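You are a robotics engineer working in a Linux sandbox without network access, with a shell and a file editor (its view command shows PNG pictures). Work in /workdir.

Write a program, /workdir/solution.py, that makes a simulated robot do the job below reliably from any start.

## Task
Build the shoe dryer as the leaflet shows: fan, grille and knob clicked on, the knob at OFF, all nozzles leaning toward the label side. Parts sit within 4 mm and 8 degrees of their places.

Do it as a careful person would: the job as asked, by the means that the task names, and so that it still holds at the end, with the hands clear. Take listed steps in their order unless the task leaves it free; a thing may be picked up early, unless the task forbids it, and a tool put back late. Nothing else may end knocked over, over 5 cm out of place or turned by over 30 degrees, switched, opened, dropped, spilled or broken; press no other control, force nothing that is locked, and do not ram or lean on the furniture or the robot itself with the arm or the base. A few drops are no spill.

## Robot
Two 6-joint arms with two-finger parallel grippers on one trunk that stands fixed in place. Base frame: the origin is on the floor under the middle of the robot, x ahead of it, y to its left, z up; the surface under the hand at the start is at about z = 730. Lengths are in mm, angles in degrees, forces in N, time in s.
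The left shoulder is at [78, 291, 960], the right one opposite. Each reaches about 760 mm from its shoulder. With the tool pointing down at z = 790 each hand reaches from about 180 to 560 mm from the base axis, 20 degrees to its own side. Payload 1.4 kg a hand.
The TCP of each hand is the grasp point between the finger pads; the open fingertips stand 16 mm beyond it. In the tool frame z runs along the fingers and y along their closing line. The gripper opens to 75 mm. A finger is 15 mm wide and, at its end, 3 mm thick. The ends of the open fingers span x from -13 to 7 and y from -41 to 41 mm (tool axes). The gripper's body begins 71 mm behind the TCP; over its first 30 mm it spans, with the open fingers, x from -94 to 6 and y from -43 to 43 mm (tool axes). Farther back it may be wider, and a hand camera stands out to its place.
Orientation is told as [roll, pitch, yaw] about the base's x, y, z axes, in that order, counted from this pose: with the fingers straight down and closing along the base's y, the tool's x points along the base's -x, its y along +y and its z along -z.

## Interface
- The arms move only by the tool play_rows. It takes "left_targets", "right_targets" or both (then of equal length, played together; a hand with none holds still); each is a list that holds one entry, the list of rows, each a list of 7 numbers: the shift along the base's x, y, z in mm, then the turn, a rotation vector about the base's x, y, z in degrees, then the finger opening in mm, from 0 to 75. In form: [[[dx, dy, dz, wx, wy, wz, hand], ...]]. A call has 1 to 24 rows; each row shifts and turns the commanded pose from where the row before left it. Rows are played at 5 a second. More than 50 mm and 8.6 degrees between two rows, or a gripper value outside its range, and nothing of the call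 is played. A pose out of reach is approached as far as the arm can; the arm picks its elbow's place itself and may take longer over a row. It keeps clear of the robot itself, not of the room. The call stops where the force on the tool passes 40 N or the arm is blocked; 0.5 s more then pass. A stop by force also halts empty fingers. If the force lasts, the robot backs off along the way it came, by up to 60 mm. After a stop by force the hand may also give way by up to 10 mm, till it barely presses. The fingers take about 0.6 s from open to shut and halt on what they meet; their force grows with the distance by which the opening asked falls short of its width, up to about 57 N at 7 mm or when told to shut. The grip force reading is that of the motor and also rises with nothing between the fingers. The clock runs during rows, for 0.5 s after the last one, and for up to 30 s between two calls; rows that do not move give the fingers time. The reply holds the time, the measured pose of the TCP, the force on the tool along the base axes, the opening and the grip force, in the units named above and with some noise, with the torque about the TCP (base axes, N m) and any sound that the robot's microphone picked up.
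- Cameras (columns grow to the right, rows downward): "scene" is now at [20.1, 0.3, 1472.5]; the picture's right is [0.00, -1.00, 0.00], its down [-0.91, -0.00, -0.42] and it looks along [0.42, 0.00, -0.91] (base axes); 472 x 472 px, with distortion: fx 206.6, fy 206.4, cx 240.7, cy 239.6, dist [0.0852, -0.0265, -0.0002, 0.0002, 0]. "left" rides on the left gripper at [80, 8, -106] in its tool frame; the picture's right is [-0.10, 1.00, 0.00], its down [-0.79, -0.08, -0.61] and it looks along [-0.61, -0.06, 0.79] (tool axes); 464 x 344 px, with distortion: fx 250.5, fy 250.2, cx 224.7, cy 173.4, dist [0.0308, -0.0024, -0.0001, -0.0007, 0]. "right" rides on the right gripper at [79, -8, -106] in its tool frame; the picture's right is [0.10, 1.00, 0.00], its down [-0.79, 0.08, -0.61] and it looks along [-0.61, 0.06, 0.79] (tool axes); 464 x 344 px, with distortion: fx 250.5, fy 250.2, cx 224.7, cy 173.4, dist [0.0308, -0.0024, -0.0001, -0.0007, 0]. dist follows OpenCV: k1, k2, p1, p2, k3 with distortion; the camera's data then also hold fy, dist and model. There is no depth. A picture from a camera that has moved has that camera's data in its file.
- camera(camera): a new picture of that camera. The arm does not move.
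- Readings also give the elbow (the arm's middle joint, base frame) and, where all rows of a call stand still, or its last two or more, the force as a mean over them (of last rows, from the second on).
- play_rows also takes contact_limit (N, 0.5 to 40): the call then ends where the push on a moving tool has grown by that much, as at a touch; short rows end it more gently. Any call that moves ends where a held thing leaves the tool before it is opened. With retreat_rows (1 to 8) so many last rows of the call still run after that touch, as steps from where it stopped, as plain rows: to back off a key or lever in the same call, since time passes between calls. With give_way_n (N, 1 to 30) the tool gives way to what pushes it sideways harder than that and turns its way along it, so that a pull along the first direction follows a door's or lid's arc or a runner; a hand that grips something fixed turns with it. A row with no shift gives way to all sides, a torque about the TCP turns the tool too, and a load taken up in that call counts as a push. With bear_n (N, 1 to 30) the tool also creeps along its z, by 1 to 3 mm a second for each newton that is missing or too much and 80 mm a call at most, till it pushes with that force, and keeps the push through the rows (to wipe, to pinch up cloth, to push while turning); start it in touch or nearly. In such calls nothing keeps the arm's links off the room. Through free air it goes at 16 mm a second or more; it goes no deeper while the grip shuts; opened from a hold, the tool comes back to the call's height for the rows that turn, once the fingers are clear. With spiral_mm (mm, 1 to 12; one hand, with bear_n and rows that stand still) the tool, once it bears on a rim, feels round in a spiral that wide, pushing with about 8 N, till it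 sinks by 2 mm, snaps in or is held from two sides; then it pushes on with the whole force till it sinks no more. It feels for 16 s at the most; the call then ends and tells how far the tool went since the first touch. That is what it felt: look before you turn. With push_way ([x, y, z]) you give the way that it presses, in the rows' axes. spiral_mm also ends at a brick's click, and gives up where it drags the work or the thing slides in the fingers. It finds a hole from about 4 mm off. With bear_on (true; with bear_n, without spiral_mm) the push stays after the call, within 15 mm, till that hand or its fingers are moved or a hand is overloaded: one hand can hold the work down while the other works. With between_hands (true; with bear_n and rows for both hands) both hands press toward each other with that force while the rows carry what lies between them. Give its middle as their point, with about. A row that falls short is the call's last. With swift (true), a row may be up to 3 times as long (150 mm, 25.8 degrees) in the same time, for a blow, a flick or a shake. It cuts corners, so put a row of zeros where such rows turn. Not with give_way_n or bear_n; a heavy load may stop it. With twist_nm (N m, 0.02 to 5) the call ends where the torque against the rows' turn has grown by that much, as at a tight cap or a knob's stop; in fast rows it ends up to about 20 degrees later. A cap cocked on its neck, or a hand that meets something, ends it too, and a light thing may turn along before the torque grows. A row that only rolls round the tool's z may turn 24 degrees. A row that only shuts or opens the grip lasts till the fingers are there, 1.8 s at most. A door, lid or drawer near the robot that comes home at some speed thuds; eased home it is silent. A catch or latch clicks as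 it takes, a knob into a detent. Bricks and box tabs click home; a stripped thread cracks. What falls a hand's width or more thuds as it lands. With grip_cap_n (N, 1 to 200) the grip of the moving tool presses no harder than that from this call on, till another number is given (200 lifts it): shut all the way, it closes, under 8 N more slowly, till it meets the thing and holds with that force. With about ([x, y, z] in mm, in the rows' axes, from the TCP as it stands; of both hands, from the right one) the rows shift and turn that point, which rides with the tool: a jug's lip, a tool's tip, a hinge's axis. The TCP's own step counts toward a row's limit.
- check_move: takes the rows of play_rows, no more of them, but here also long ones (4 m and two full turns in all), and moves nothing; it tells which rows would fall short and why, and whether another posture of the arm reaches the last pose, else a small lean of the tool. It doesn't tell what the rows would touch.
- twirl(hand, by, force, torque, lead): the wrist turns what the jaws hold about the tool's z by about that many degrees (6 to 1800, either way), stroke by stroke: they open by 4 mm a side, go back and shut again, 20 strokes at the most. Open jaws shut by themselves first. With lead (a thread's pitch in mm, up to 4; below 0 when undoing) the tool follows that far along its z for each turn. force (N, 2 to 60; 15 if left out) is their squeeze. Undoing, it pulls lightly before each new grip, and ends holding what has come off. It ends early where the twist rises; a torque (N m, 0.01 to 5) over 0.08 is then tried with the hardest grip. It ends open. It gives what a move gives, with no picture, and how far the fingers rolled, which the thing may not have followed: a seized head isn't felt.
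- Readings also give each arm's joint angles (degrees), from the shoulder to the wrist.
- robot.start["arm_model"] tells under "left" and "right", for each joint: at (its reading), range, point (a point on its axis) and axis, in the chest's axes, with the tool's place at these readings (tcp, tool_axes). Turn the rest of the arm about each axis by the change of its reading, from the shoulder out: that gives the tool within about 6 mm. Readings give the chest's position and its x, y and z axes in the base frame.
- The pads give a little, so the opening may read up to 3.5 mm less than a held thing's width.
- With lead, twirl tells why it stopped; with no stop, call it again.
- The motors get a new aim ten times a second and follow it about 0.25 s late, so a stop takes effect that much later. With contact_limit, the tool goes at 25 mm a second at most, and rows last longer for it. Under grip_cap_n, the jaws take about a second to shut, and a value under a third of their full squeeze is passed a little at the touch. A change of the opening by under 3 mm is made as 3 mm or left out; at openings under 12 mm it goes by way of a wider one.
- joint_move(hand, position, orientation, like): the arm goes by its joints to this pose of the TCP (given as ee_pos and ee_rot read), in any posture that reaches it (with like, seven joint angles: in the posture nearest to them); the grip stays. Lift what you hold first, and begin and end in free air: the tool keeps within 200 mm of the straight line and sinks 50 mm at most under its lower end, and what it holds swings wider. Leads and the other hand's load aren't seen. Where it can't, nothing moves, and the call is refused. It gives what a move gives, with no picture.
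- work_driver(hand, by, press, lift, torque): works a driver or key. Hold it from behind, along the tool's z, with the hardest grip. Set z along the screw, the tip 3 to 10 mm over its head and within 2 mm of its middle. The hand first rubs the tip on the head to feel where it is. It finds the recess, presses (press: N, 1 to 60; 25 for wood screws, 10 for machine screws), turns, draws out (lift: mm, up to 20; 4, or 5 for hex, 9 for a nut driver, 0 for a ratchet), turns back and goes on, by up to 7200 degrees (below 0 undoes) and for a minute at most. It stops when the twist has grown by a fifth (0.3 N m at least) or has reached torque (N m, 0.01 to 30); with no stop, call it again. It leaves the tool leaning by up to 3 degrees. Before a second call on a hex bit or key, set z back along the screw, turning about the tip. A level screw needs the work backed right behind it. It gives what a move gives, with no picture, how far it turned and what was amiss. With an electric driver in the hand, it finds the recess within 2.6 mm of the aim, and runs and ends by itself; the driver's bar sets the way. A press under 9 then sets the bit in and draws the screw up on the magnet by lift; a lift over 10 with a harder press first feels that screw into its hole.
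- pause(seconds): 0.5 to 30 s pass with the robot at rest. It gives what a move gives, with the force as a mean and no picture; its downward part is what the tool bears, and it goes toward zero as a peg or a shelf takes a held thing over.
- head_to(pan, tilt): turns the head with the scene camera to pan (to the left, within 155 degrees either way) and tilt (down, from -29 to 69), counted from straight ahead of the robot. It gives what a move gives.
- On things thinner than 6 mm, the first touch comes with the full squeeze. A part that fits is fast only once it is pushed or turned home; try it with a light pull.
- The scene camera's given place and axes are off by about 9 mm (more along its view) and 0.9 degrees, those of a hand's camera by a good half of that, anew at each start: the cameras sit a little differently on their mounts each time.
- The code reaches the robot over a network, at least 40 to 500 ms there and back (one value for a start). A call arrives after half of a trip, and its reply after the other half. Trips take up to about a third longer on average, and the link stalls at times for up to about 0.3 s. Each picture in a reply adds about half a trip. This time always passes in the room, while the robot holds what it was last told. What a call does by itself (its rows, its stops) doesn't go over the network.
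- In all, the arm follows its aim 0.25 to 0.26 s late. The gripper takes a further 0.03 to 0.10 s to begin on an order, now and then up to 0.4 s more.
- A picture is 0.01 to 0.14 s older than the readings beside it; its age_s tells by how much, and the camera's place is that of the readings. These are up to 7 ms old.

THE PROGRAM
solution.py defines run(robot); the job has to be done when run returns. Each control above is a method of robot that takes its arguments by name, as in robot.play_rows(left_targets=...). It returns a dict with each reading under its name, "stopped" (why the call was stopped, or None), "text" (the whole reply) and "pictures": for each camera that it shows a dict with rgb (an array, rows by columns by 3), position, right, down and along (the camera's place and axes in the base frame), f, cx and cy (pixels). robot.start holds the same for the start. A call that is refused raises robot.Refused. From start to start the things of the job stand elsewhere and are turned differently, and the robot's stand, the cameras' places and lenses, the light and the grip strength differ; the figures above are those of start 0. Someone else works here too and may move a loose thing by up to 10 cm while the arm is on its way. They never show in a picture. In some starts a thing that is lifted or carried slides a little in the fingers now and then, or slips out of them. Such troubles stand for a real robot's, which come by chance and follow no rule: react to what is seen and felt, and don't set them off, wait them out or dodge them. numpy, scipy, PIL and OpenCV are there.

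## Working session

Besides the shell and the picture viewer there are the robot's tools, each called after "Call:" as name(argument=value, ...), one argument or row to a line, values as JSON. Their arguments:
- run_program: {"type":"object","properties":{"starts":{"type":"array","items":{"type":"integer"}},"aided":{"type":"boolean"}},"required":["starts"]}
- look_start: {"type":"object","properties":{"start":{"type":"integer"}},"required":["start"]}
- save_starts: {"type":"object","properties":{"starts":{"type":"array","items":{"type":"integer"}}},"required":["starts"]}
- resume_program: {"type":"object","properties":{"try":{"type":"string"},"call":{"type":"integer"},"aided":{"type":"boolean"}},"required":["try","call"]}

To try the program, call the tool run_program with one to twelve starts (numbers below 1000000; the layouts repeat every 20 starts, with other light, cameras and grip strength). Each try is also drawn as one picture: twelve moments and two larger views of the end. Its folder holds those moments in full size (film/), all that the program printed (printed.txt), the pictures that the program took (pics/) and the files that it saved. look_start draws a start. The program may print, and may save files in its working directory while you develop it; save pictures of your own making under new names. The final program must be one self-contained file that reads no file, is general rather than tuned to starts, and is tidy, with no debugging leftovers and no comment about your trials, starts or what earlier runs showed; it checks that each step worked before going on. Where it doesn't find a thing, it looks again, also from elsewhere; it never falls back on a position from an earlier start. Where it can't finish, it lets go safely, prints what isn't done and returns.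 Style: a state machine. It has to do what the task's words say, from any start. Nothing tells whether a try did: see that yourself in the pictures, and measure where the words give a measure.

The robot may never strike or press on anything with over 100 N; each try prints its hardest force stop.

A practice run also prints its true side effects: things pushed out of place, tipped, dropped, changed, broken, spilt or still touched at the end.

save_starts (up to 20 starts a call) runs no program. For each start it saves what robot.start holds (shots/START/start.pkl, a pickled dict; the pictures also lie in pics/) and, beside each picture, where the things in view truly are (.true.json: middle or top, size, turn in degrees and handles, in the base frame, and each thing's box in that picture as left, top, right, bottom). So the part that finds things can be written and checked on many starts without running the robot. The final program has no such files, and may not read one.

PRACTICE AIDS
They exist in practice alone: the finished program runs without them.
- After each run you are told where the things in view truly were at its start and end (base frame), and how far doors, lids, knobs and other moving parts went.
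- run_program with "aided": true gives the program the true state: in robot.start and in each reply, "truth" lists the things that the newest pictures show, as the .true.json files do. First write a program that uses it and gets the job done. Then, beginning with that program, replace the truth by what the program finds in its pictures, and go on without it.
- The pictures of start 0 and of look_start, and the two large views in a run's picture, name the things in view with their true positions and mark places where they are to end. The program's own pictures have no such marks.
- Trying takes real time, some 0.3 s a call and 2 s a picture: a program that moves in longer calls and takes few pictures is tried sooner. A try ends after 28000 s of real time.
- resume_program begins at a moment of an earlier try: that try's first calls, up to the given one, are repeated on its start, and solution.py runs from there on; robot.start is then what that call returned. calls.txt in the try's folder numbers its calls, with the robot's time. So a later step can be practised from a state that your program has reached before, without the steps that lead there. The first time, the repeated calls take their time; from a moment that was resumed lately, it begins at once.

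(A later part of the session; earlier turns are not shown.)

View /workdir/v/a.png

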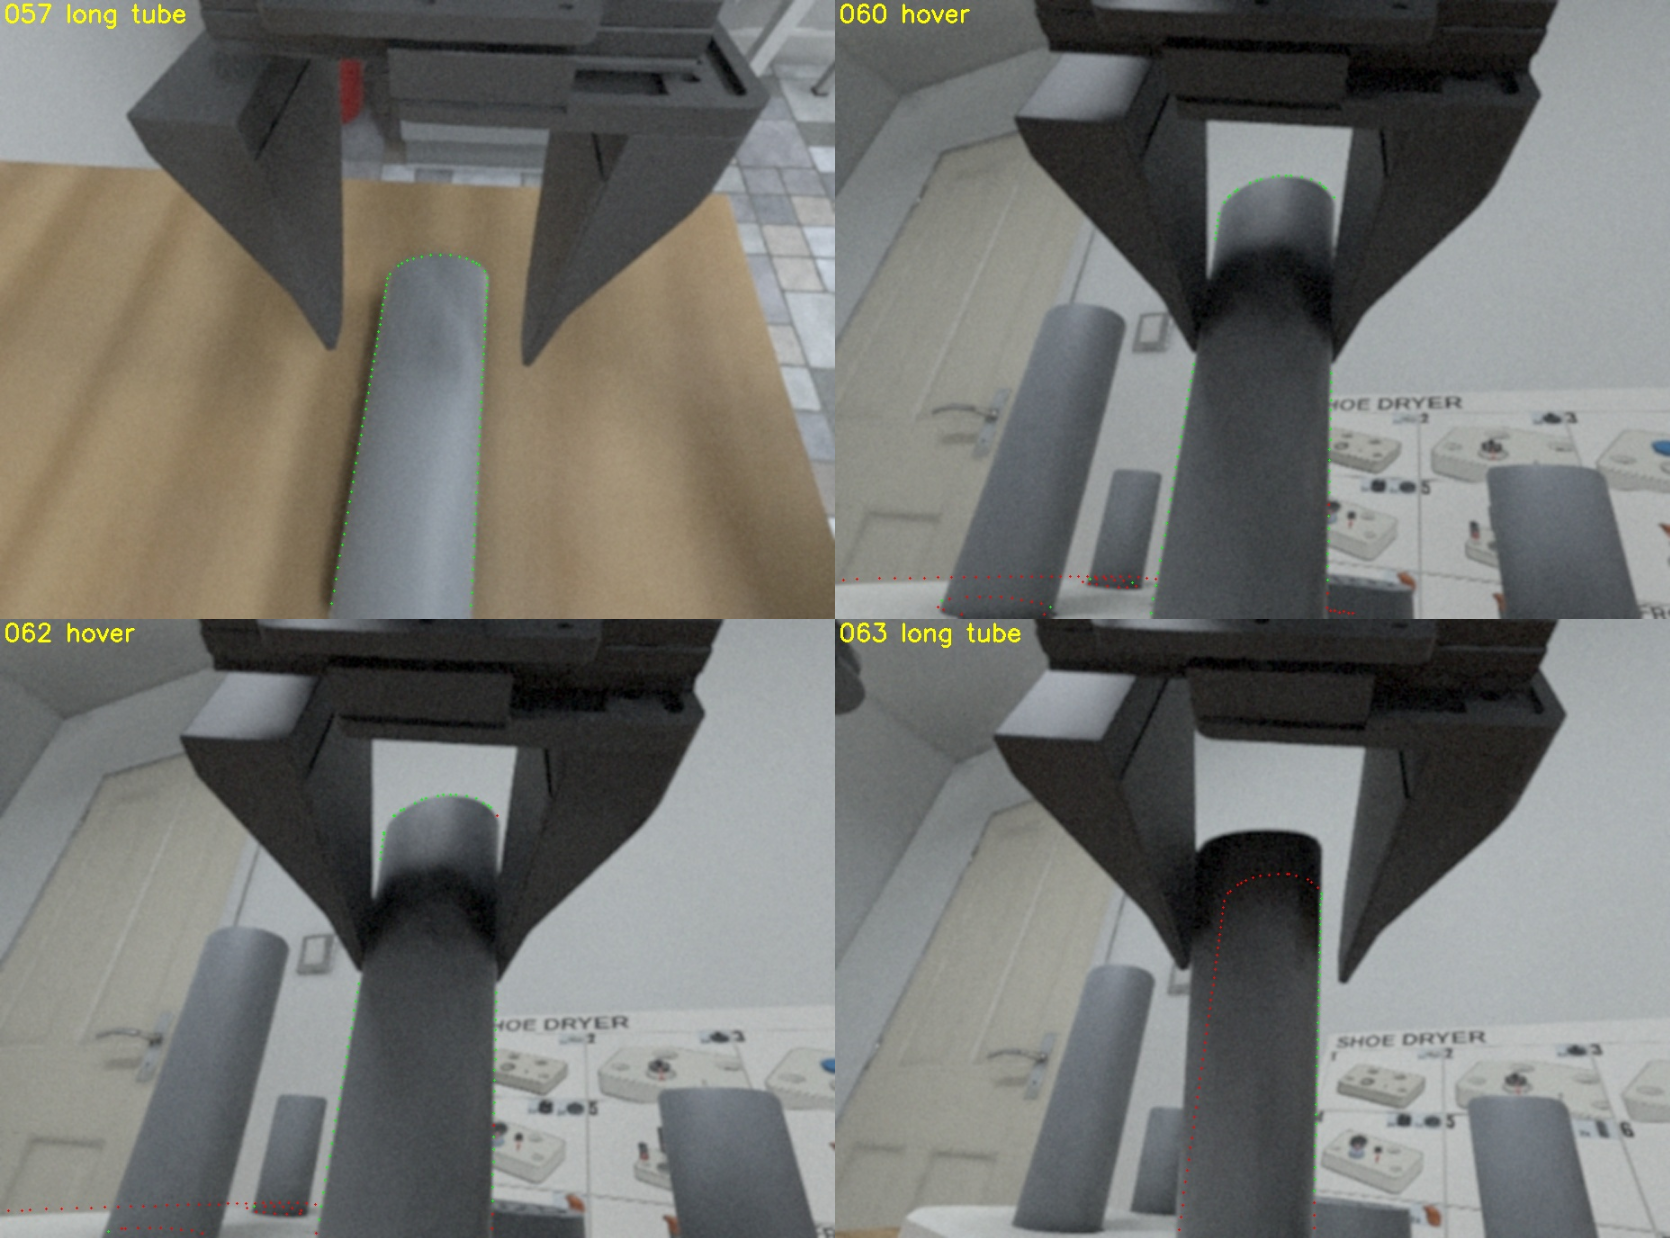

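```bash
cd /workdir; ls; wc -l src/*.py; cat dev/resume.txt dev/experiment.txt dev/setbacks.txt; cat src/h_arm.py
```

```text
build.py
dev
pics
runs
shots
solution.py
src
start0
v
   180 src/a_geometry.py
   133 src/b_mesh.py
   124 src/c_fixtures.py
   291 src/d_vision.py
   221 src/e_rig.py
   276 src/f_parts.py
   143 src/g_world.py
   267 src/h_arm.py
   252 src/i_eyes.py
   188 src/i_find.py
   174 src/j_plan.py
   278 src/k_hands.py
   283 src/l_job.py
   144 src/z_dev.py
  2954 total
45
# ---------------------------------------------------------------- moving an arm


class Setback(Exception):
    """A step did not work; the state machine decides what to do next."""


class NoWay(Setback):
    """No free path was found."""


PARKED = np.array([42.0, -4.0, 96.0, 70.0, 0.0, 0.0])


class Arm:
    """Moves one arm to true poses, through the calibration and round the obstacles."""

    def __init__(self, robot, world, side, rng):
        self.robot, self.world, self.rig, self.side, self.rng = robot, world, world.rig, side, rng
        self.reply, self.opening = robot.start, FULL_OPENING
        self.held = None

    @property
    def joints(self):
        return inverse(self.side, read_pose(self.reply, self.side))

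    @property
    def tool(self):
        return self.rig.tool(self.side, self.joints)

    @property
    def width(self):
        return self.reply[self.side + "_grip_width"]

    @property
    def force(self):
        return np.array(self.reply[self.side + "_ft_force"])

    def play(self, steps, **options):
        """Plays steps of shift and turn at the present opening; tells why they were cut short, if so."""
        rows = [[*map(float, step), float(self.opening)] for step in steps]
        for first in range(0, len(rows), 24):
            self.reply = self.robot.play_rows(**{self.side + "_targets": [rows[first:first + 24]]}, **options)
            if self.reply["stopped"]:
                print('  stopped', self.side, self.reply["time_s"], self.reply["stopped"][:70])  # DEV
                return self.reply["stopped"]
        return None

    def follow(self, tools, pace, rest=1, **options):
        """Goes through true tool poses in rows of at most pace mm, then rests for some rows."""
        poses = np.concatenate([read_pose(self.reply, self.side)[None], forward(self.side, self.rig.aim(self.side, tools))])
        steps = step_between(poses[:-1], poses[1:])
        marks = np.r_[0, np.cumsum(np.maximum(norm(steps[:, :3]) / pace, norm(steps[:, 3:]) / min(7.5, pace / 3)))]
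        at = np.linspace(0, marks[-1], int(marks[-1]) + 2)
        i = np.clip(np.searchsorted(marks, at) - 1, 0, len(steps) - 1)
        poses = stepped(poses[i], steps[i] * ((at - marks[i]) / (np.diff(marks)[i] + 1e-9))[:, None])
        return self.play([*step_between(poses[:-1], poses[1:]), *np.zeros((rest, 6))], **options)

    def glide(self, goal, pace=15, **options):
        """Moves the tool in a straight line."""
        start = self.tool
        step = step_between(start, goal)
        shares = np.linspace(0, 1, int(norm(step) / 15) + 2)[1:, None]
        return self.follow(stepped(start, shares * step), pace, **options)

    def creep(self, goal, way=-UP, point=(0, 0, 0), stride=6.0, within=0.8, touch=0.0):
        """Brings a point of the tool to its goal along a way, in short calls that also steer it onto that line.

        Friction makes each reversal of a joint uncertain, so it never backs up and leaves small turns alone.
        A touch ends it; that is a setback unless it comes within the given distance of the goal.
        """
        spare, wound, bearing = 3, 0.0, -np.inf
        for _ in range(40):
            tool = self.tool
            error = move(goal, point) - move(tool, point)
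            ahead, askew = max(error @ way, 0), norm(step_between(tool, goal)[3:]) > 0.8
            across = error - (error @ way) * way
            if ahead < 0.8:
                spare -= 1
                if spare < 0 or (norm(across) < within and not askew):
                    return
            R, advance = (goal if askew else tool)[:3, :3], min(ahead, stride)
            stopped = self.follow(pose(R, move(tool, point) + across + advance * way - R @ point)[None], 10)
            gained = (move(self.tool, point) - move(tool, point)) @ way
            wound += advance - gained
            if gained > 0.75 * advance > 1:
                wound, bearing = 0.0, self.force @ way
            print('      creep', round(float(ahead), 1), across.round(1), step_between(tool, goal)[3:].round(1), round(float(wound), 1), self.force, file=LOG)  # DEV
            if stopped or wound > 14 or (wound > 2.5 and bearing - self.force @ way > 3.5):
                if not stopped:
                    self.follow(shifted(self.tool, -wound * way)[None], 10)
                if stopped or ahead - gained > touch:
                    raise Setback("the hand met something")
                return

    def _back_out(self, solids):
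        """Draws fingers that are still close beside something straight back from it."""
        tools = self.tool @ pose(p=np.outer(np.arange(0, 61, 5), -UP))
        gaps = self.world.clearance(self.side, tools, self.opening, solids)
        free = np.minimum.accumulate((gaps > gaps[0] - 1.5) & (self.rig.reach(self.side, tools)[1] > -1))
        best = np.where(free, np.minimum(gaps, 10), -np.inf).argmax()
        if gaps[0] < 5 and gaps[best] > gaps[0] + 3:
            print('    back out', gaps.round(), best, file=LOG)  # DEV
            self.creep(tools[best], -tools[0, :3, 2], within=3)

    def travel(self, goal):
        """Goes to a tool pose along a planned path, the last stretch slowly and from a new reading."""
        load = None if self.held is None else self.held.spheres()
        width = self.opening if self.held is None else self.width
        solids = self.world.solids()
        if self.held is None:
            self._back_out(solids)
        path = plan_path(self.world, self.side, self.joints, self.rig.aim(self.side, goal), width, solids, load, self.rng)
        if path is None:
            raise NoWay("no free path")
        tools = self.rig.tool(self.side, path[1:])
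        for stretch, pace in ((tools[:-4], 42 if self.held is None else 30), (tools[-4:], 18)):
            stopped = len(stretch) and self.follow(stretch, pace)
            if stopped:
                raise Setback("a move was stopped: " + str(stopped))

    def park(self):
        goal = PARKED * [SIDE[self.side], 1, 1, 1, 1, 1]
        if abs(self.joints - goal).max() > 8:
            self.travel(self.rig.tool(self.side, goal))

    def set_opening(self, opening, rows=2, **options):
        self.opening = float(np.clip(opening, 0, FULL_OPENING))
        self.play(np.zeros((rows, 6)), **options)

    def viewpoints(self, target, distances, dips, count=2500):
        """Random reachable tool poses whose camera shows the target clear of the fingers."""
        uniform = functools.partial(self.rng.uniform, size=count)
        way = rz(uniform(-180, 180)) @ ry(uniform(*dips))
        facing = way @ rx(uniform(-75, 75)) @ np.array([[0, 0, 1], [1, 0, 0], [0, 1, 0.0]]) @ rx(uniform(-19, -11))
        cameras = pose(facing, target - way[..., 0] * uniform(*distances)[:, None])
        tools = cameras @ inv(self.rig.mount[self.side])
        postures, room = self.rig.reach(self.side, tools)
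        good = room > 6
        return tools[good], postures[good], cameras[good]

    def go_view(self, target, distances, cost, dips=(35, 88), skip=()):
        """Travels to the free viewpoint that costs least; tells whether there was one."""
        tools, postures, cameras = self.viewpoints(target, distances, dips)
        solids, sights = self.world.solids(), self.world.solids(skip)
        order = np.argsort(cost(postures, cameras))[:400]
        for chunk in np.split(order, np.arange(16, len(order), 16)) if len(order) else ():
            free = np.minimum(self.world.clearance(self.side, tools[chunk], FULL_OPENING, solids), self.world.headroom(tools[chunk])) > 25
            for i in chunk[free & self.world.in_sight(cameras[chunk, :3, 3], target, sights)][:2]:
                with contextlib.suppress(NoWay):
                    self.travel(tools[i])
                    return True
        return False


class Plunge:
    """Lowers a point of the tool along the upright line through its goal, and pushes there.

    It keeps track of the command, so that the push can be taken back without a jump. The joints are
    soft, the wrist most of all, so each is wound up by just the torque that a straight push needs.
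    """

    STIFFNESS = np.radians([80.0, 80.0, 80.0, 10.0, 10.0, 10.0])

    def __init__(self, arm, goal, point):
        self.arm, self.goal, self.point = arm, goal, point
        self.command, self.trim = read_pose(arm.reply, arm.side), self.offset * LEVEL
        self.ordered, self.load, self.clicked = self.height, 0.0, False

    @property
    def offset(self):
        return move(self.arm.tool, self.point) - move(self.goal, self.point)

    @property
    def height(self):
        return self.offset[2]

    def _wound(self, offset, force):
        """The command that puts the point at an offset from its goal and pushes there with a force in N."""
        arm = self.arm
        q = arm.rig.aim(arm.side, shifted(self.goal, self.trim + offset))
        places = move(forward(arm.side, q + np.vstack([np.zeros(6), np.eye(6)])), [self.point])[:, 0]
        return forward(arm.side, q + (places[1:] - places[0]) @ force / np.radians(1000) / self.STIFFNESS)

    def _play(self, commands):
        arm, step = self.arm, step_between(self.command, commands[0])
        lead_in = stepped(self.command, np.linspace(0, 1, 3 + int(norm(step / [8, 8, 8, 2, 2, 2])))[:, None] * step)
        poses = np.array([*lead_in, *commands[1:]])
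        stopped = arm.play([*step_between(poses[:-1], poses[1:]), np.zeros(6)])
        self.command = read_pose(arm.reply, arm.side) if stopped else poses[-1]
        self.clicked |= any(sound in str(arm.reply.get("heard")) for sound in ("snap", "click"))
        return stopped

    def order(self, height, force=(0, 0, 0)):
        """Commands a height over the goal, and a further force in N; tells why it was cut short, if so."""
        stopped = self._play([self._wound(height * UP, force)])
        self.ordered, self.load = (self.height, 0.0) if stopped else (height, -force[2])
        print('      order', round(float(height), 1), np.round(force, 1), self.offset.round(1), self.arm.force, self.arm.reply.get("heard") or '', file=LOG)  # DEV
        return stopped

    def shift_goal(self, shift):
        """Moves the goal and leaves the command where it is."""
        self.goal, self.trim, self.ordered = shifted(self.goal, shift), self.trim - shift * LEVEL, self.ordered - shift[2]

    def turn_goal(self, turn):
        """Turns the goal about the upright line."""
        middle = move(self.goal, self.point)
        self.goal = pose(rz(turn), middle) @ pose(p=-middle) @ self.goal

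    def steer(self, height):
        """Works the point onto its line while coming down to about a height."""
        for _ in range(5 + int(max(self.height - height, 0) / 4)):
            self.trim -= 0.9 * self.offset * LEVEL
            above = self.height - height
            if self.order(self.ordered - (min(above, 4) if above > 0 else -3 * (above < -2))):
                raise Setback("the part met something")
            if norm(self.offset * LEVEL) < 0.5 and self.height < height + 2 or self.ordered < self.height - 7:
                return

    def sink(self, expected):
        """Goes straight down till it meets something, which is expected below a height."""
        slow = 0
        while self.height > -6 and self.ordered > self.height - 10:
            before, bearing = self.height, self.arm.force[2]
            stopped = self.order(self.ordered - 3)
            slow = slow + 1 if before - self.height < 1.5 and self.height < expected else 0
            if stopped or slow > 1 or (slow and self.arm.force[2] > bearing + 2):
                return

    def centre(self):
        """Slides the point back onto its line, bearing lightly on the rim that it has met."""
        self.push(1.5)
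        rim = self.height
        for _ in range(4):
            if norm(self.offset * LEVEL) > 0.7 and self.height > rim - 1.5:
                self.trim -= 0.8 * self.offset * LEVEL
                self.push(1.5)

    def stir(self, sideways):
        """Circles once on a rim, with a light push down and a given one to the side."""
        rim, ways = self.height, rz(np.arange(0, 361, 30))[..., 0]
        self._play([self._wound(rim * UP + sideways / 3 * way, sideways * way - 3 * UP) for way in ways])
        print('      stir', sideways, self.offset.round(1), self.arm.force, file=LOG)  # DEV

    def push(self, down, sideways=(0, 0, 0)):
        return self.order(self.height, sideways - down * UP)

    def ease(self):
        """Takes the push back in steps, so that the arm does not spring up."""
        height = self.height
        for load in np.linspace(self.load, 1, int(self.load / 8) + 2)[1:]:
            height = min(self.height, height + 1.5)
            self.order(height, -load * UP)

    def rise(self, height):
        """Draws straight back up to a height; tells whether the part came along under a light pull."""
        self.ordered = self.height
        while self.height < height:
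            before = self.height
            stopped = self.order(self.ordered + 5)
            lag = self.ordered - self.height
            if stopped or lag > 24 or (lag > 13 and self.arm.force[2] < -4):
                self.push(1)
                return False
            if self.height > before + 2:
                self.trim -= 0.7 * self.offset * LEVEL
        return True
```

```bash
cd /workdir; cat src/k_hands.py
```

```text
# ---------------------------------------------------------------- handling parts

# Where to aim in successive tries, in mm along the camera's view and across it.
SEARCH_PATTERN = [(0, 0), (1.7, 0), (-1.7, 0), (0, 1.6), (0, -1.6)]
# For the grille: the heading of its low side from the camera's view, and how far it is set off that way.
HOOKS = [(0, 1.8), (180, 1.8), (90, 1.8), (270, 1.8), (0, 2.8), (180, 2.8), (45, 1.0), (225, 1.0)]
HOOK_TILT = 6.5
# How far a part may have moved in the fingers, along and about the tool's axes.
STEADY = (0.45, 0.25, 0.45, 0.8, 1.3, 0.8)
JOLTED = (1.5, 0.4, 1.5, 2, 5, 2)


class Hands:
    """Picks parts up, puts them down and fits them."""

    def __init__(self, world, arms, eyes):
        self.world, self.rig, self.arms, self.eyes = world, world.rig, arms, eyes

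    def _sight(self, arm, part, *doubt):
        picture = self.eyes.shoot(arm.side)
        self.eyes.learn(picture)
        if self.eyes.refit(picture, part, *doubt) is False:
            self.world.refuted.append((part.kind, part.T))
            part.lose()
            raise Setback(f"the {part.kind.name} is not where it was")
        return picture

    def pick(self, part, leg):
        arm = self.arms[leg.side]
        part.T = leg.source
        arm.set_opening(leg.width + leg.gap, grip_cap_n=float(leg.squeeze))
        arm.travel(part.T @ leg.grip @ BACK_OFF)
        tilt = 5 if part.kind.nearest_rest(part.T)[1] > 3 else 1.5
        self.eyes.miss_parts(self._sight(arm, part, 3, 3, 1.2, tilt, tilt, 4))
        if part.T is None or any(other.T is None and other.last_seen is not None for other in self.world.parts):
            raise Setback("something has been moved")
        grip = part.kind.spun_like(part.T, leg.source, True) @ leg.grip
        try:
            arm.creep(grip @ pose(p=(0, 0, -34)), grip[:3, 2], within=1.5)
            arm.creep(grip @ pose(p=(0, 0, -1)), grip[:3, 2], stride=8, touch=4)
            self._sight(arm, part, 1.5, 1.5, 0.8, 1, 1, 1.5)
            print('    before', step_between(arm.tool, grip).round(1), file=LOG)  # DEV
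            arm.set_opening(0, rows=6)
            print('    width', arm.width, round(leg.width, 1), step_between(arm.tool, grip).round(1), file=LOG)  # DEV
            if abs(arm.width + 1 - leg.width) > 4:
                part.lose()
                raise Setback(f"the fingers did not close on the {part.kind.name}")
        except Setback:
            arm.set_opening(leg.width + leg.gap, rows=4)
            arm.creep(arm.tool @ BACK_OFF, -grip[:3, 2], stride=10, within=3)
            raise
        T = inv(arm.tool) @ part.T
        middle = move(inv(arm.tool) @ part.kind.spun_like(part.T, leg.source, True) @ leg.grip, (0, 0, 9))
        arm.held = Hold(arm.side, part, shifted(T, -middle * [0, 1, 0]), arm.width, leg.gap)
        rolls = abs(part.T[2, 2]) < 0.85 or leg.gap < PICK_GAP
        part.T = None
        arm.creep(shifted(arm.tool, LIFT * UP), UP, stride=7, within=3)
        self.check_hold(arm, 1.2, 0.4, 1.2, 2.5, 3, 2.5, spin=8.0 * rolls)
        arm.held.first = arm.held.T

    def check_hold(self, arm, *doubt, spin=0.0):
        """Makes sure by feel and sight that the part is still in the hand; returns the picture."""
        hold = arm.held
        if arm.width < 0.5 * hold.width:
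            self._lose(arm)
            raise Setback(f"the {hold.part.kind.name} has slipped out")
        picture = self.eyes.see_hold(arm, *doubt, spin=spin)
        if picture is None:
            self.abandon(arm)
            raise Setback(f"the {hold.part.kind.name} cannot be made out in the fingers")
        return picture

    def _lose(self, arm):
        hold, arm.held = arm.held, None
        hold.part.last_seen = move(arm.tool @ hold.T, hold.part.kind.centre)
        hold.part.last_seen[2] = self.world.ground(hold.part.last_seen[None])[0] + 10
        arm.set_opening(hold.width + 1 + RELEASE_GAP, rows=4)

    def abandon(self, arm):
        """Lowers a part that is badly held onto a free spot of the board till it touches, and lets go."""
        hold, world = arm.held, self.world
        centre, tilted = move(hold.T, hold.part.kind.centre), pose(arm.tool[:3, :3])
        spots = free_spots(world, world.solids(), 20) + (hold.part.kind.radius + LIFT) * UP
        tools = (pose(p=spots)[:, None] @ SPINS @ tilted @ pose(p=-centre)).reshape(-1, 4, 4)
        room = np.minimum(*(self.rig.reach(arm.side, shifted(tools, -drop * UP))[1] for drop in (0, hold.part.kind.radius + LIFT)))
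        tools = tools[room > 3]
        gaps = world.clearance(arm.side, shifted(tools, -LIFT * UP), arm.width, world.solids(["board"]), hold.spheres())
        for tool in tools[np.argsort(-gaps)][:8]:
            with contextlib.suppress(NoWay):
                arm.travel(tool)
                break
        arm.creep(shifted(arm.tool, -220 * UP), touch=220, within=3)
        self._lose(arm)
        clear = shifted(arm.tool @ BACK_OFF, LIFT * UP)
        arm.creep(clear, unit((clear - arm.tool)[:3, 3]), within=3)

    def _within_reach(self, arm, goal):
        """Refuses a tool pose that the arm cannot take freely with its present grip."""
        gap = self.world.clearance(arm.side, goal[None], arm.width + RELEASE_GAP, self.world.solids())[0]
        if self.rig.reach(arm.side, goal)[1] < 0.5 or gap < -2.5:
            raise Setback("the part has shifted too far in the fingers")

    def release(self, arm, gap=RELEASE_GAP):
        """Lets go and backs off; the part is then taken to lie where it was held."""
        hold, tool = arm.held, arm.tool
        hold.part.T, arm.held = tool @ hold.T, None
        arm.set_opening(hold.width + 1 + gap, rows=4)
        arm.creep(tool @ BACK_OFF, -tool[:3, 2], within=3)
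        return hold.part

    def put_down(self, arm, target):
        """Sets the held part down on the board; a nozzle that is to stand comes down on its heel."""
        hold = arm.held
        top_heavy = hold.part.kind.colour == "orange" and target[2, 2] > 0.99
        target = target @ pose(rx(-2.5 * top_heavy))
        arm.travel(shifted(target, LIFT * UP) @ inv(hold.T))
        self.eyes.learn(self.check_hold(arm, *STEADY), more=[self._held_screen(arm)])
        goal, point = hold.part.kind.spun_like(target, arm.tool @ hold.T) @ inv(hold.T), move(hold.T, hold.part.kind.centre)
        self._within_reach(arm, goal)
        arm.creep(shifted(goal, 9 * UP), point=point, within=1.5)
        plunge = Plunge(arm, goal, point)
        plunge.steer(6)
        plunge.sink(4)
        if top_heavy:
            self._settle(arm, plunge)
        else:
            plunge.push(1.5)
        part = self.release(arm, hold.gap)
        part.T = self.world.grounded(part.kind, part.kind.nearest_rest(part.T)[0])
        self._sight(arm, part, 3, 3, 1.5, 4, 4, 4)

    @staticmethod
    def _settle(arm, plunge):
        """Lets a top-heavy part come to stand flat, by sliding loosened fingers some way down it."""
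        plunge.push(3)
        touch, load = plunge.height, 3
        arm.set_opening(0, rows=4, grip_cap_n=1.5)
        print('      loosened', arm.width, arm.reply[arm.side + '_finger_force'], plunge.offset.round(1), file=LOG)  # DEV
        while load < 16 and plunge.height > touch - 4 - load / 3:
            before = plunge.height
            if plunge.order(before - 2, -load * UP):
                break
            load += 1.5 * (plunge.height > before - 1)
        plunge.push(1)
        arm.held.T = inv(arm.tool) @ shifted(arm.tool @ arm.held.T, (touch - plunge.height) * UP)

    def _held_screen(self, arm):
        return arm.held.part.kind.meshes[0], inv(self.rig.mount[arm.side]) @ arm.held.T

    def _seen_goal(self, arm, seat, twin, picture):
        """The tool's pose at which the held part is home, as one picture of its hand shows the seat."""
        base, screen, back = self.rig.place("base"), self._held_screen(arm), inv(picture.T)
        views = [(picture, back, [screen, *self.eyes.screens(picture, ["base", "board"])], 0.01)]
        fit = Fit(views, FIXTURES["base"].meshes, base, spread_in_room(base, seat.T[:3, 3], 2, 2, 2, 0.7, 0.7, 0.7))
        print('    seen', fit.count, round(fit.quality, 2), step_between(base @ seat.T, fit.T @ seat.T).round(1), file=LOG)  # DEV
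        base = fit.T if fit.quality > 0.45 and fit.count > 30 else base
        home, items = base @ seat.T @ twin, []
        if seat.kind.colour == "orange":
            tube, mouth = seat.under.part, move(home, SPIGOT * UP)
            upright, views = base @ tube.fitted, [(picture, back, [screen, *self.eyes.screens(picture, [tube])], 0.01)]
            fit = Fit(views, tube.kind.meshes, upright, spread_in_room(upright, tube.kind.centre, 1.2, 1.2, 0.6, 1, 1, 1))
            print('    tube', fit.count, round(fit.quality, 2), (move(fit.T @ inv(upright), mouth) - mouth).round(1), file=LOG)  # DEV
            items = [(tube.kind.meshes, back @ fit.T)]  # DEV
            if fit.quality > 0.4:
                home = shifted(home, move(fit.T @ inv(upright), mouth) - mouth)
        show(picture, [(seat.kind.meshes, screen[1]), (FIXTURES["base"].meshes, back @ base), *items], 'hover')  # DEV
        return seat.kind.spun_like(home, arm.tool @ arm.held.T) @ inv(arm.held.T)

    def _hover(self, arm, seat, twin):
        """Brings the held part over its seat, seeing both anew on the way; returns the tool's pose at which it is home."""
        for _ in range(4):
            picture, point = self.check_hold(arm, *STEADY), arm.held.T[:3, 3]
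            screen = self._held_screen(arm)
            if self.eyes.learn(picture, ["base"], [screen])["base"] is False and not self.eyes.refind_base(picture, [screen]):
                raise Setback("the base is not where it was")
            print('    base', getattr(picture, 'notes', None), file=LOG)  # DEV
            self.eyes.miss_parts(picture, [screen], loose=False)
            if not seat.ready:
                raise Setback(f"the {seat.under.kind.name} has left its seat")
            goal = self._seen_goal(arm, seat, twin, picture)
            self._within_reach(arm, goal)
            offset = move(arm.tool, point) - move(goal, point)
            if norm(offset * LEVEL) < 7 and norm(step_between(goal, arm.tool)[3:]) < 4:
                break
            arm.creep(shifted(goal, max(offset[2] - 4, seat.depth + 10) * UP), point=point, within=2)
        return goal

    def _approach(self, arm, seat, twin, goal, entry, over):
        """Lowers the part, set to an entry pose beside its goal, till it touches. Some way over each catch, pictures correct its line."""
        point, first = arm.held.T[:3, 3], seat.catches[0] + over
        arm.creep(shifted(entry, max(first + 4, seat.depth + 7) * UP), point=point, stride=8, within=1.2)
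        plunge, aside = Plunge(arm, entry, point), move(entry, point) - move(goal, point)
        for catch in seat.catches:
            for _ in range(5):
                plunge.steer(catch + over)
                seen = self._seen_goal(arm, seat, twin, self.eyes.shoot(arm.side))
                plunge.shift_goal(move(seen, point) + aside - move(plunge.goal, point))
                print('    servo', plunge.offset.round(1), file=LOG)  # DEV
                if norm(plunge.offset * LEVEL) < 0.7:
                    break
        plunge.sink(seat.catches[-1] + over - 1.5)
        return plunge

    def _enter(self, arm, seat, twin, goal, aside):
        """Lowers the part straight into its seat; if it rests on the rim, stirs it, and turns an oval one to and fro."""
        plunge = self._approach(arm, seat, twin, goal, shifted(goal, aside), 4.5)
        plunge.push(3)
        plunge.push(5)
        for sideways in (0, 1.0, 1.4):
            if plunge.height > seat.inside and not plunge.clicked:
                plunge.centre()
                if sideways:
                    plunge.stir(sideways)
                plunge.push(5)
        for turn in (5, -10, 15, -20) if len(seat.kind.alike) < len(SPINS) else ():
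            if seat.inside < plunge.height < seat.catches[-1] - 1.5 and norm(plunge.offset * LEVEL) < 3.5:
                plunge.turn_goal(turn)
                plunge.push(7)
        return plunge

    @staticmethod
    def _tilted(arm, goal, way, offset):
        """The tool's pose at which a cap is set off along a way, with that side low."""
        middle = move(goal, arm.held.T[:3, 3])
        return pose(rotm(np.cross(UP, way) * HOOK_TILT), middle + offset * way) @ pose(p=-middle) @ goal

    def _hook(self, arm, seat, twin, goal, way, offset):
        """Tilts a cap, hooks its low side over the rim, draws it against the rim and levels it."""
        tilted = self._tilted(arm, goal, way, offset)
        plunge = self._approach(arm, seat, twin, goal, tilted, 7)
        goal = shifted(goal, (plunge.goal - tilted)[:3, 3])
        plunge.goal = shifted(plunge.goal, -offset * way)
        plunge.push(2, -3 * way)
        plunge.push(3, -4 * way)
        plunge.goal = shifted(goal, plunge.offset * LEVEL - plunge.trim)
        plunge.push(3, -2.5 * way)
        plunge.push(5)
        return plunge

    @staticmethod
    def _press_home(seat, plunge, slack):
        """Pushes on a part that has found its way in; tells whether it has clicked, or else come down to within the slack."""
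        height = plunge.height
        if height > seat.inside and not plunge.clicked:
            return False
        for load in range(9, 34, 4) if seat.clicks else () if seat.kind is FILTER else (8, 11, 14, 18):
            if plunge.clicked or plunge.push(load) or plunge.arm.force[2] > 33:
                break
            height = plunge.height + 0.14 * (load - 5)
            if not seat.clicks and height < 1.5 and load > 10:
                break
        return plunge.clicked if seat.clicks else height < min(slack, seat.inside + 0.7)

    def insert(self, arm, seat, target):
        """Fits the held part into its seat and lets go of it."""
        twin, slack = inv(self.rig.place("base") @ seat.T) @ target, 3.5
        arm.travel(shifted(target, (seat.depth + LIFT) * UP) @ inv(arm.held.T))
        goal = self._hover(arm, seat, twin)
        for first, second in HOOKS if seat.kind is GRILLE else SEARCH_PATTERN:
            view = rz(heading(goal[:3, :3] @ (arm.held.T - self.rig.mount[arm.side])[:3, 3]))
            if seat.kind is GRILLE:
                way = view @ rz(first)[:, 0]
                if self.rig.reach(arm.side, shifted(self._tilted(arm, goal, way, second), np.outer((0, 25), UP)))[1].min() < 0.5:
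                    continue
                plunge = self._hook(arm, seat, twin, goal, way, second)
            else:
                plunge = self._enter(arm, seat, twin, goal, view @ (first, second, 0))
            home = self._press_home(seat, plunge, slack)
            print('   try', (first, second), home, plunge.offset.round(1), plunge.load)  # DEV
            slack += 3.5 * (plunge.height < seat.inside)
            plunge.ease()
            self.rig.loosen("base", 0.7)
            if home or not plunge.rise(seat.depth + (16 if seat.kind is GRILLE else 8)):
                seat.pressed, seat.clicked = True, seat.clicks and plunge.clicked
                return self.release(arm)
            goal = self._hover(arm, seat, twin)
        arm.creep(shifted(arm.tool, 15 * UP), UP, within=3)
        raise Setback(f"the {seat.kind.name} does not go in")
```

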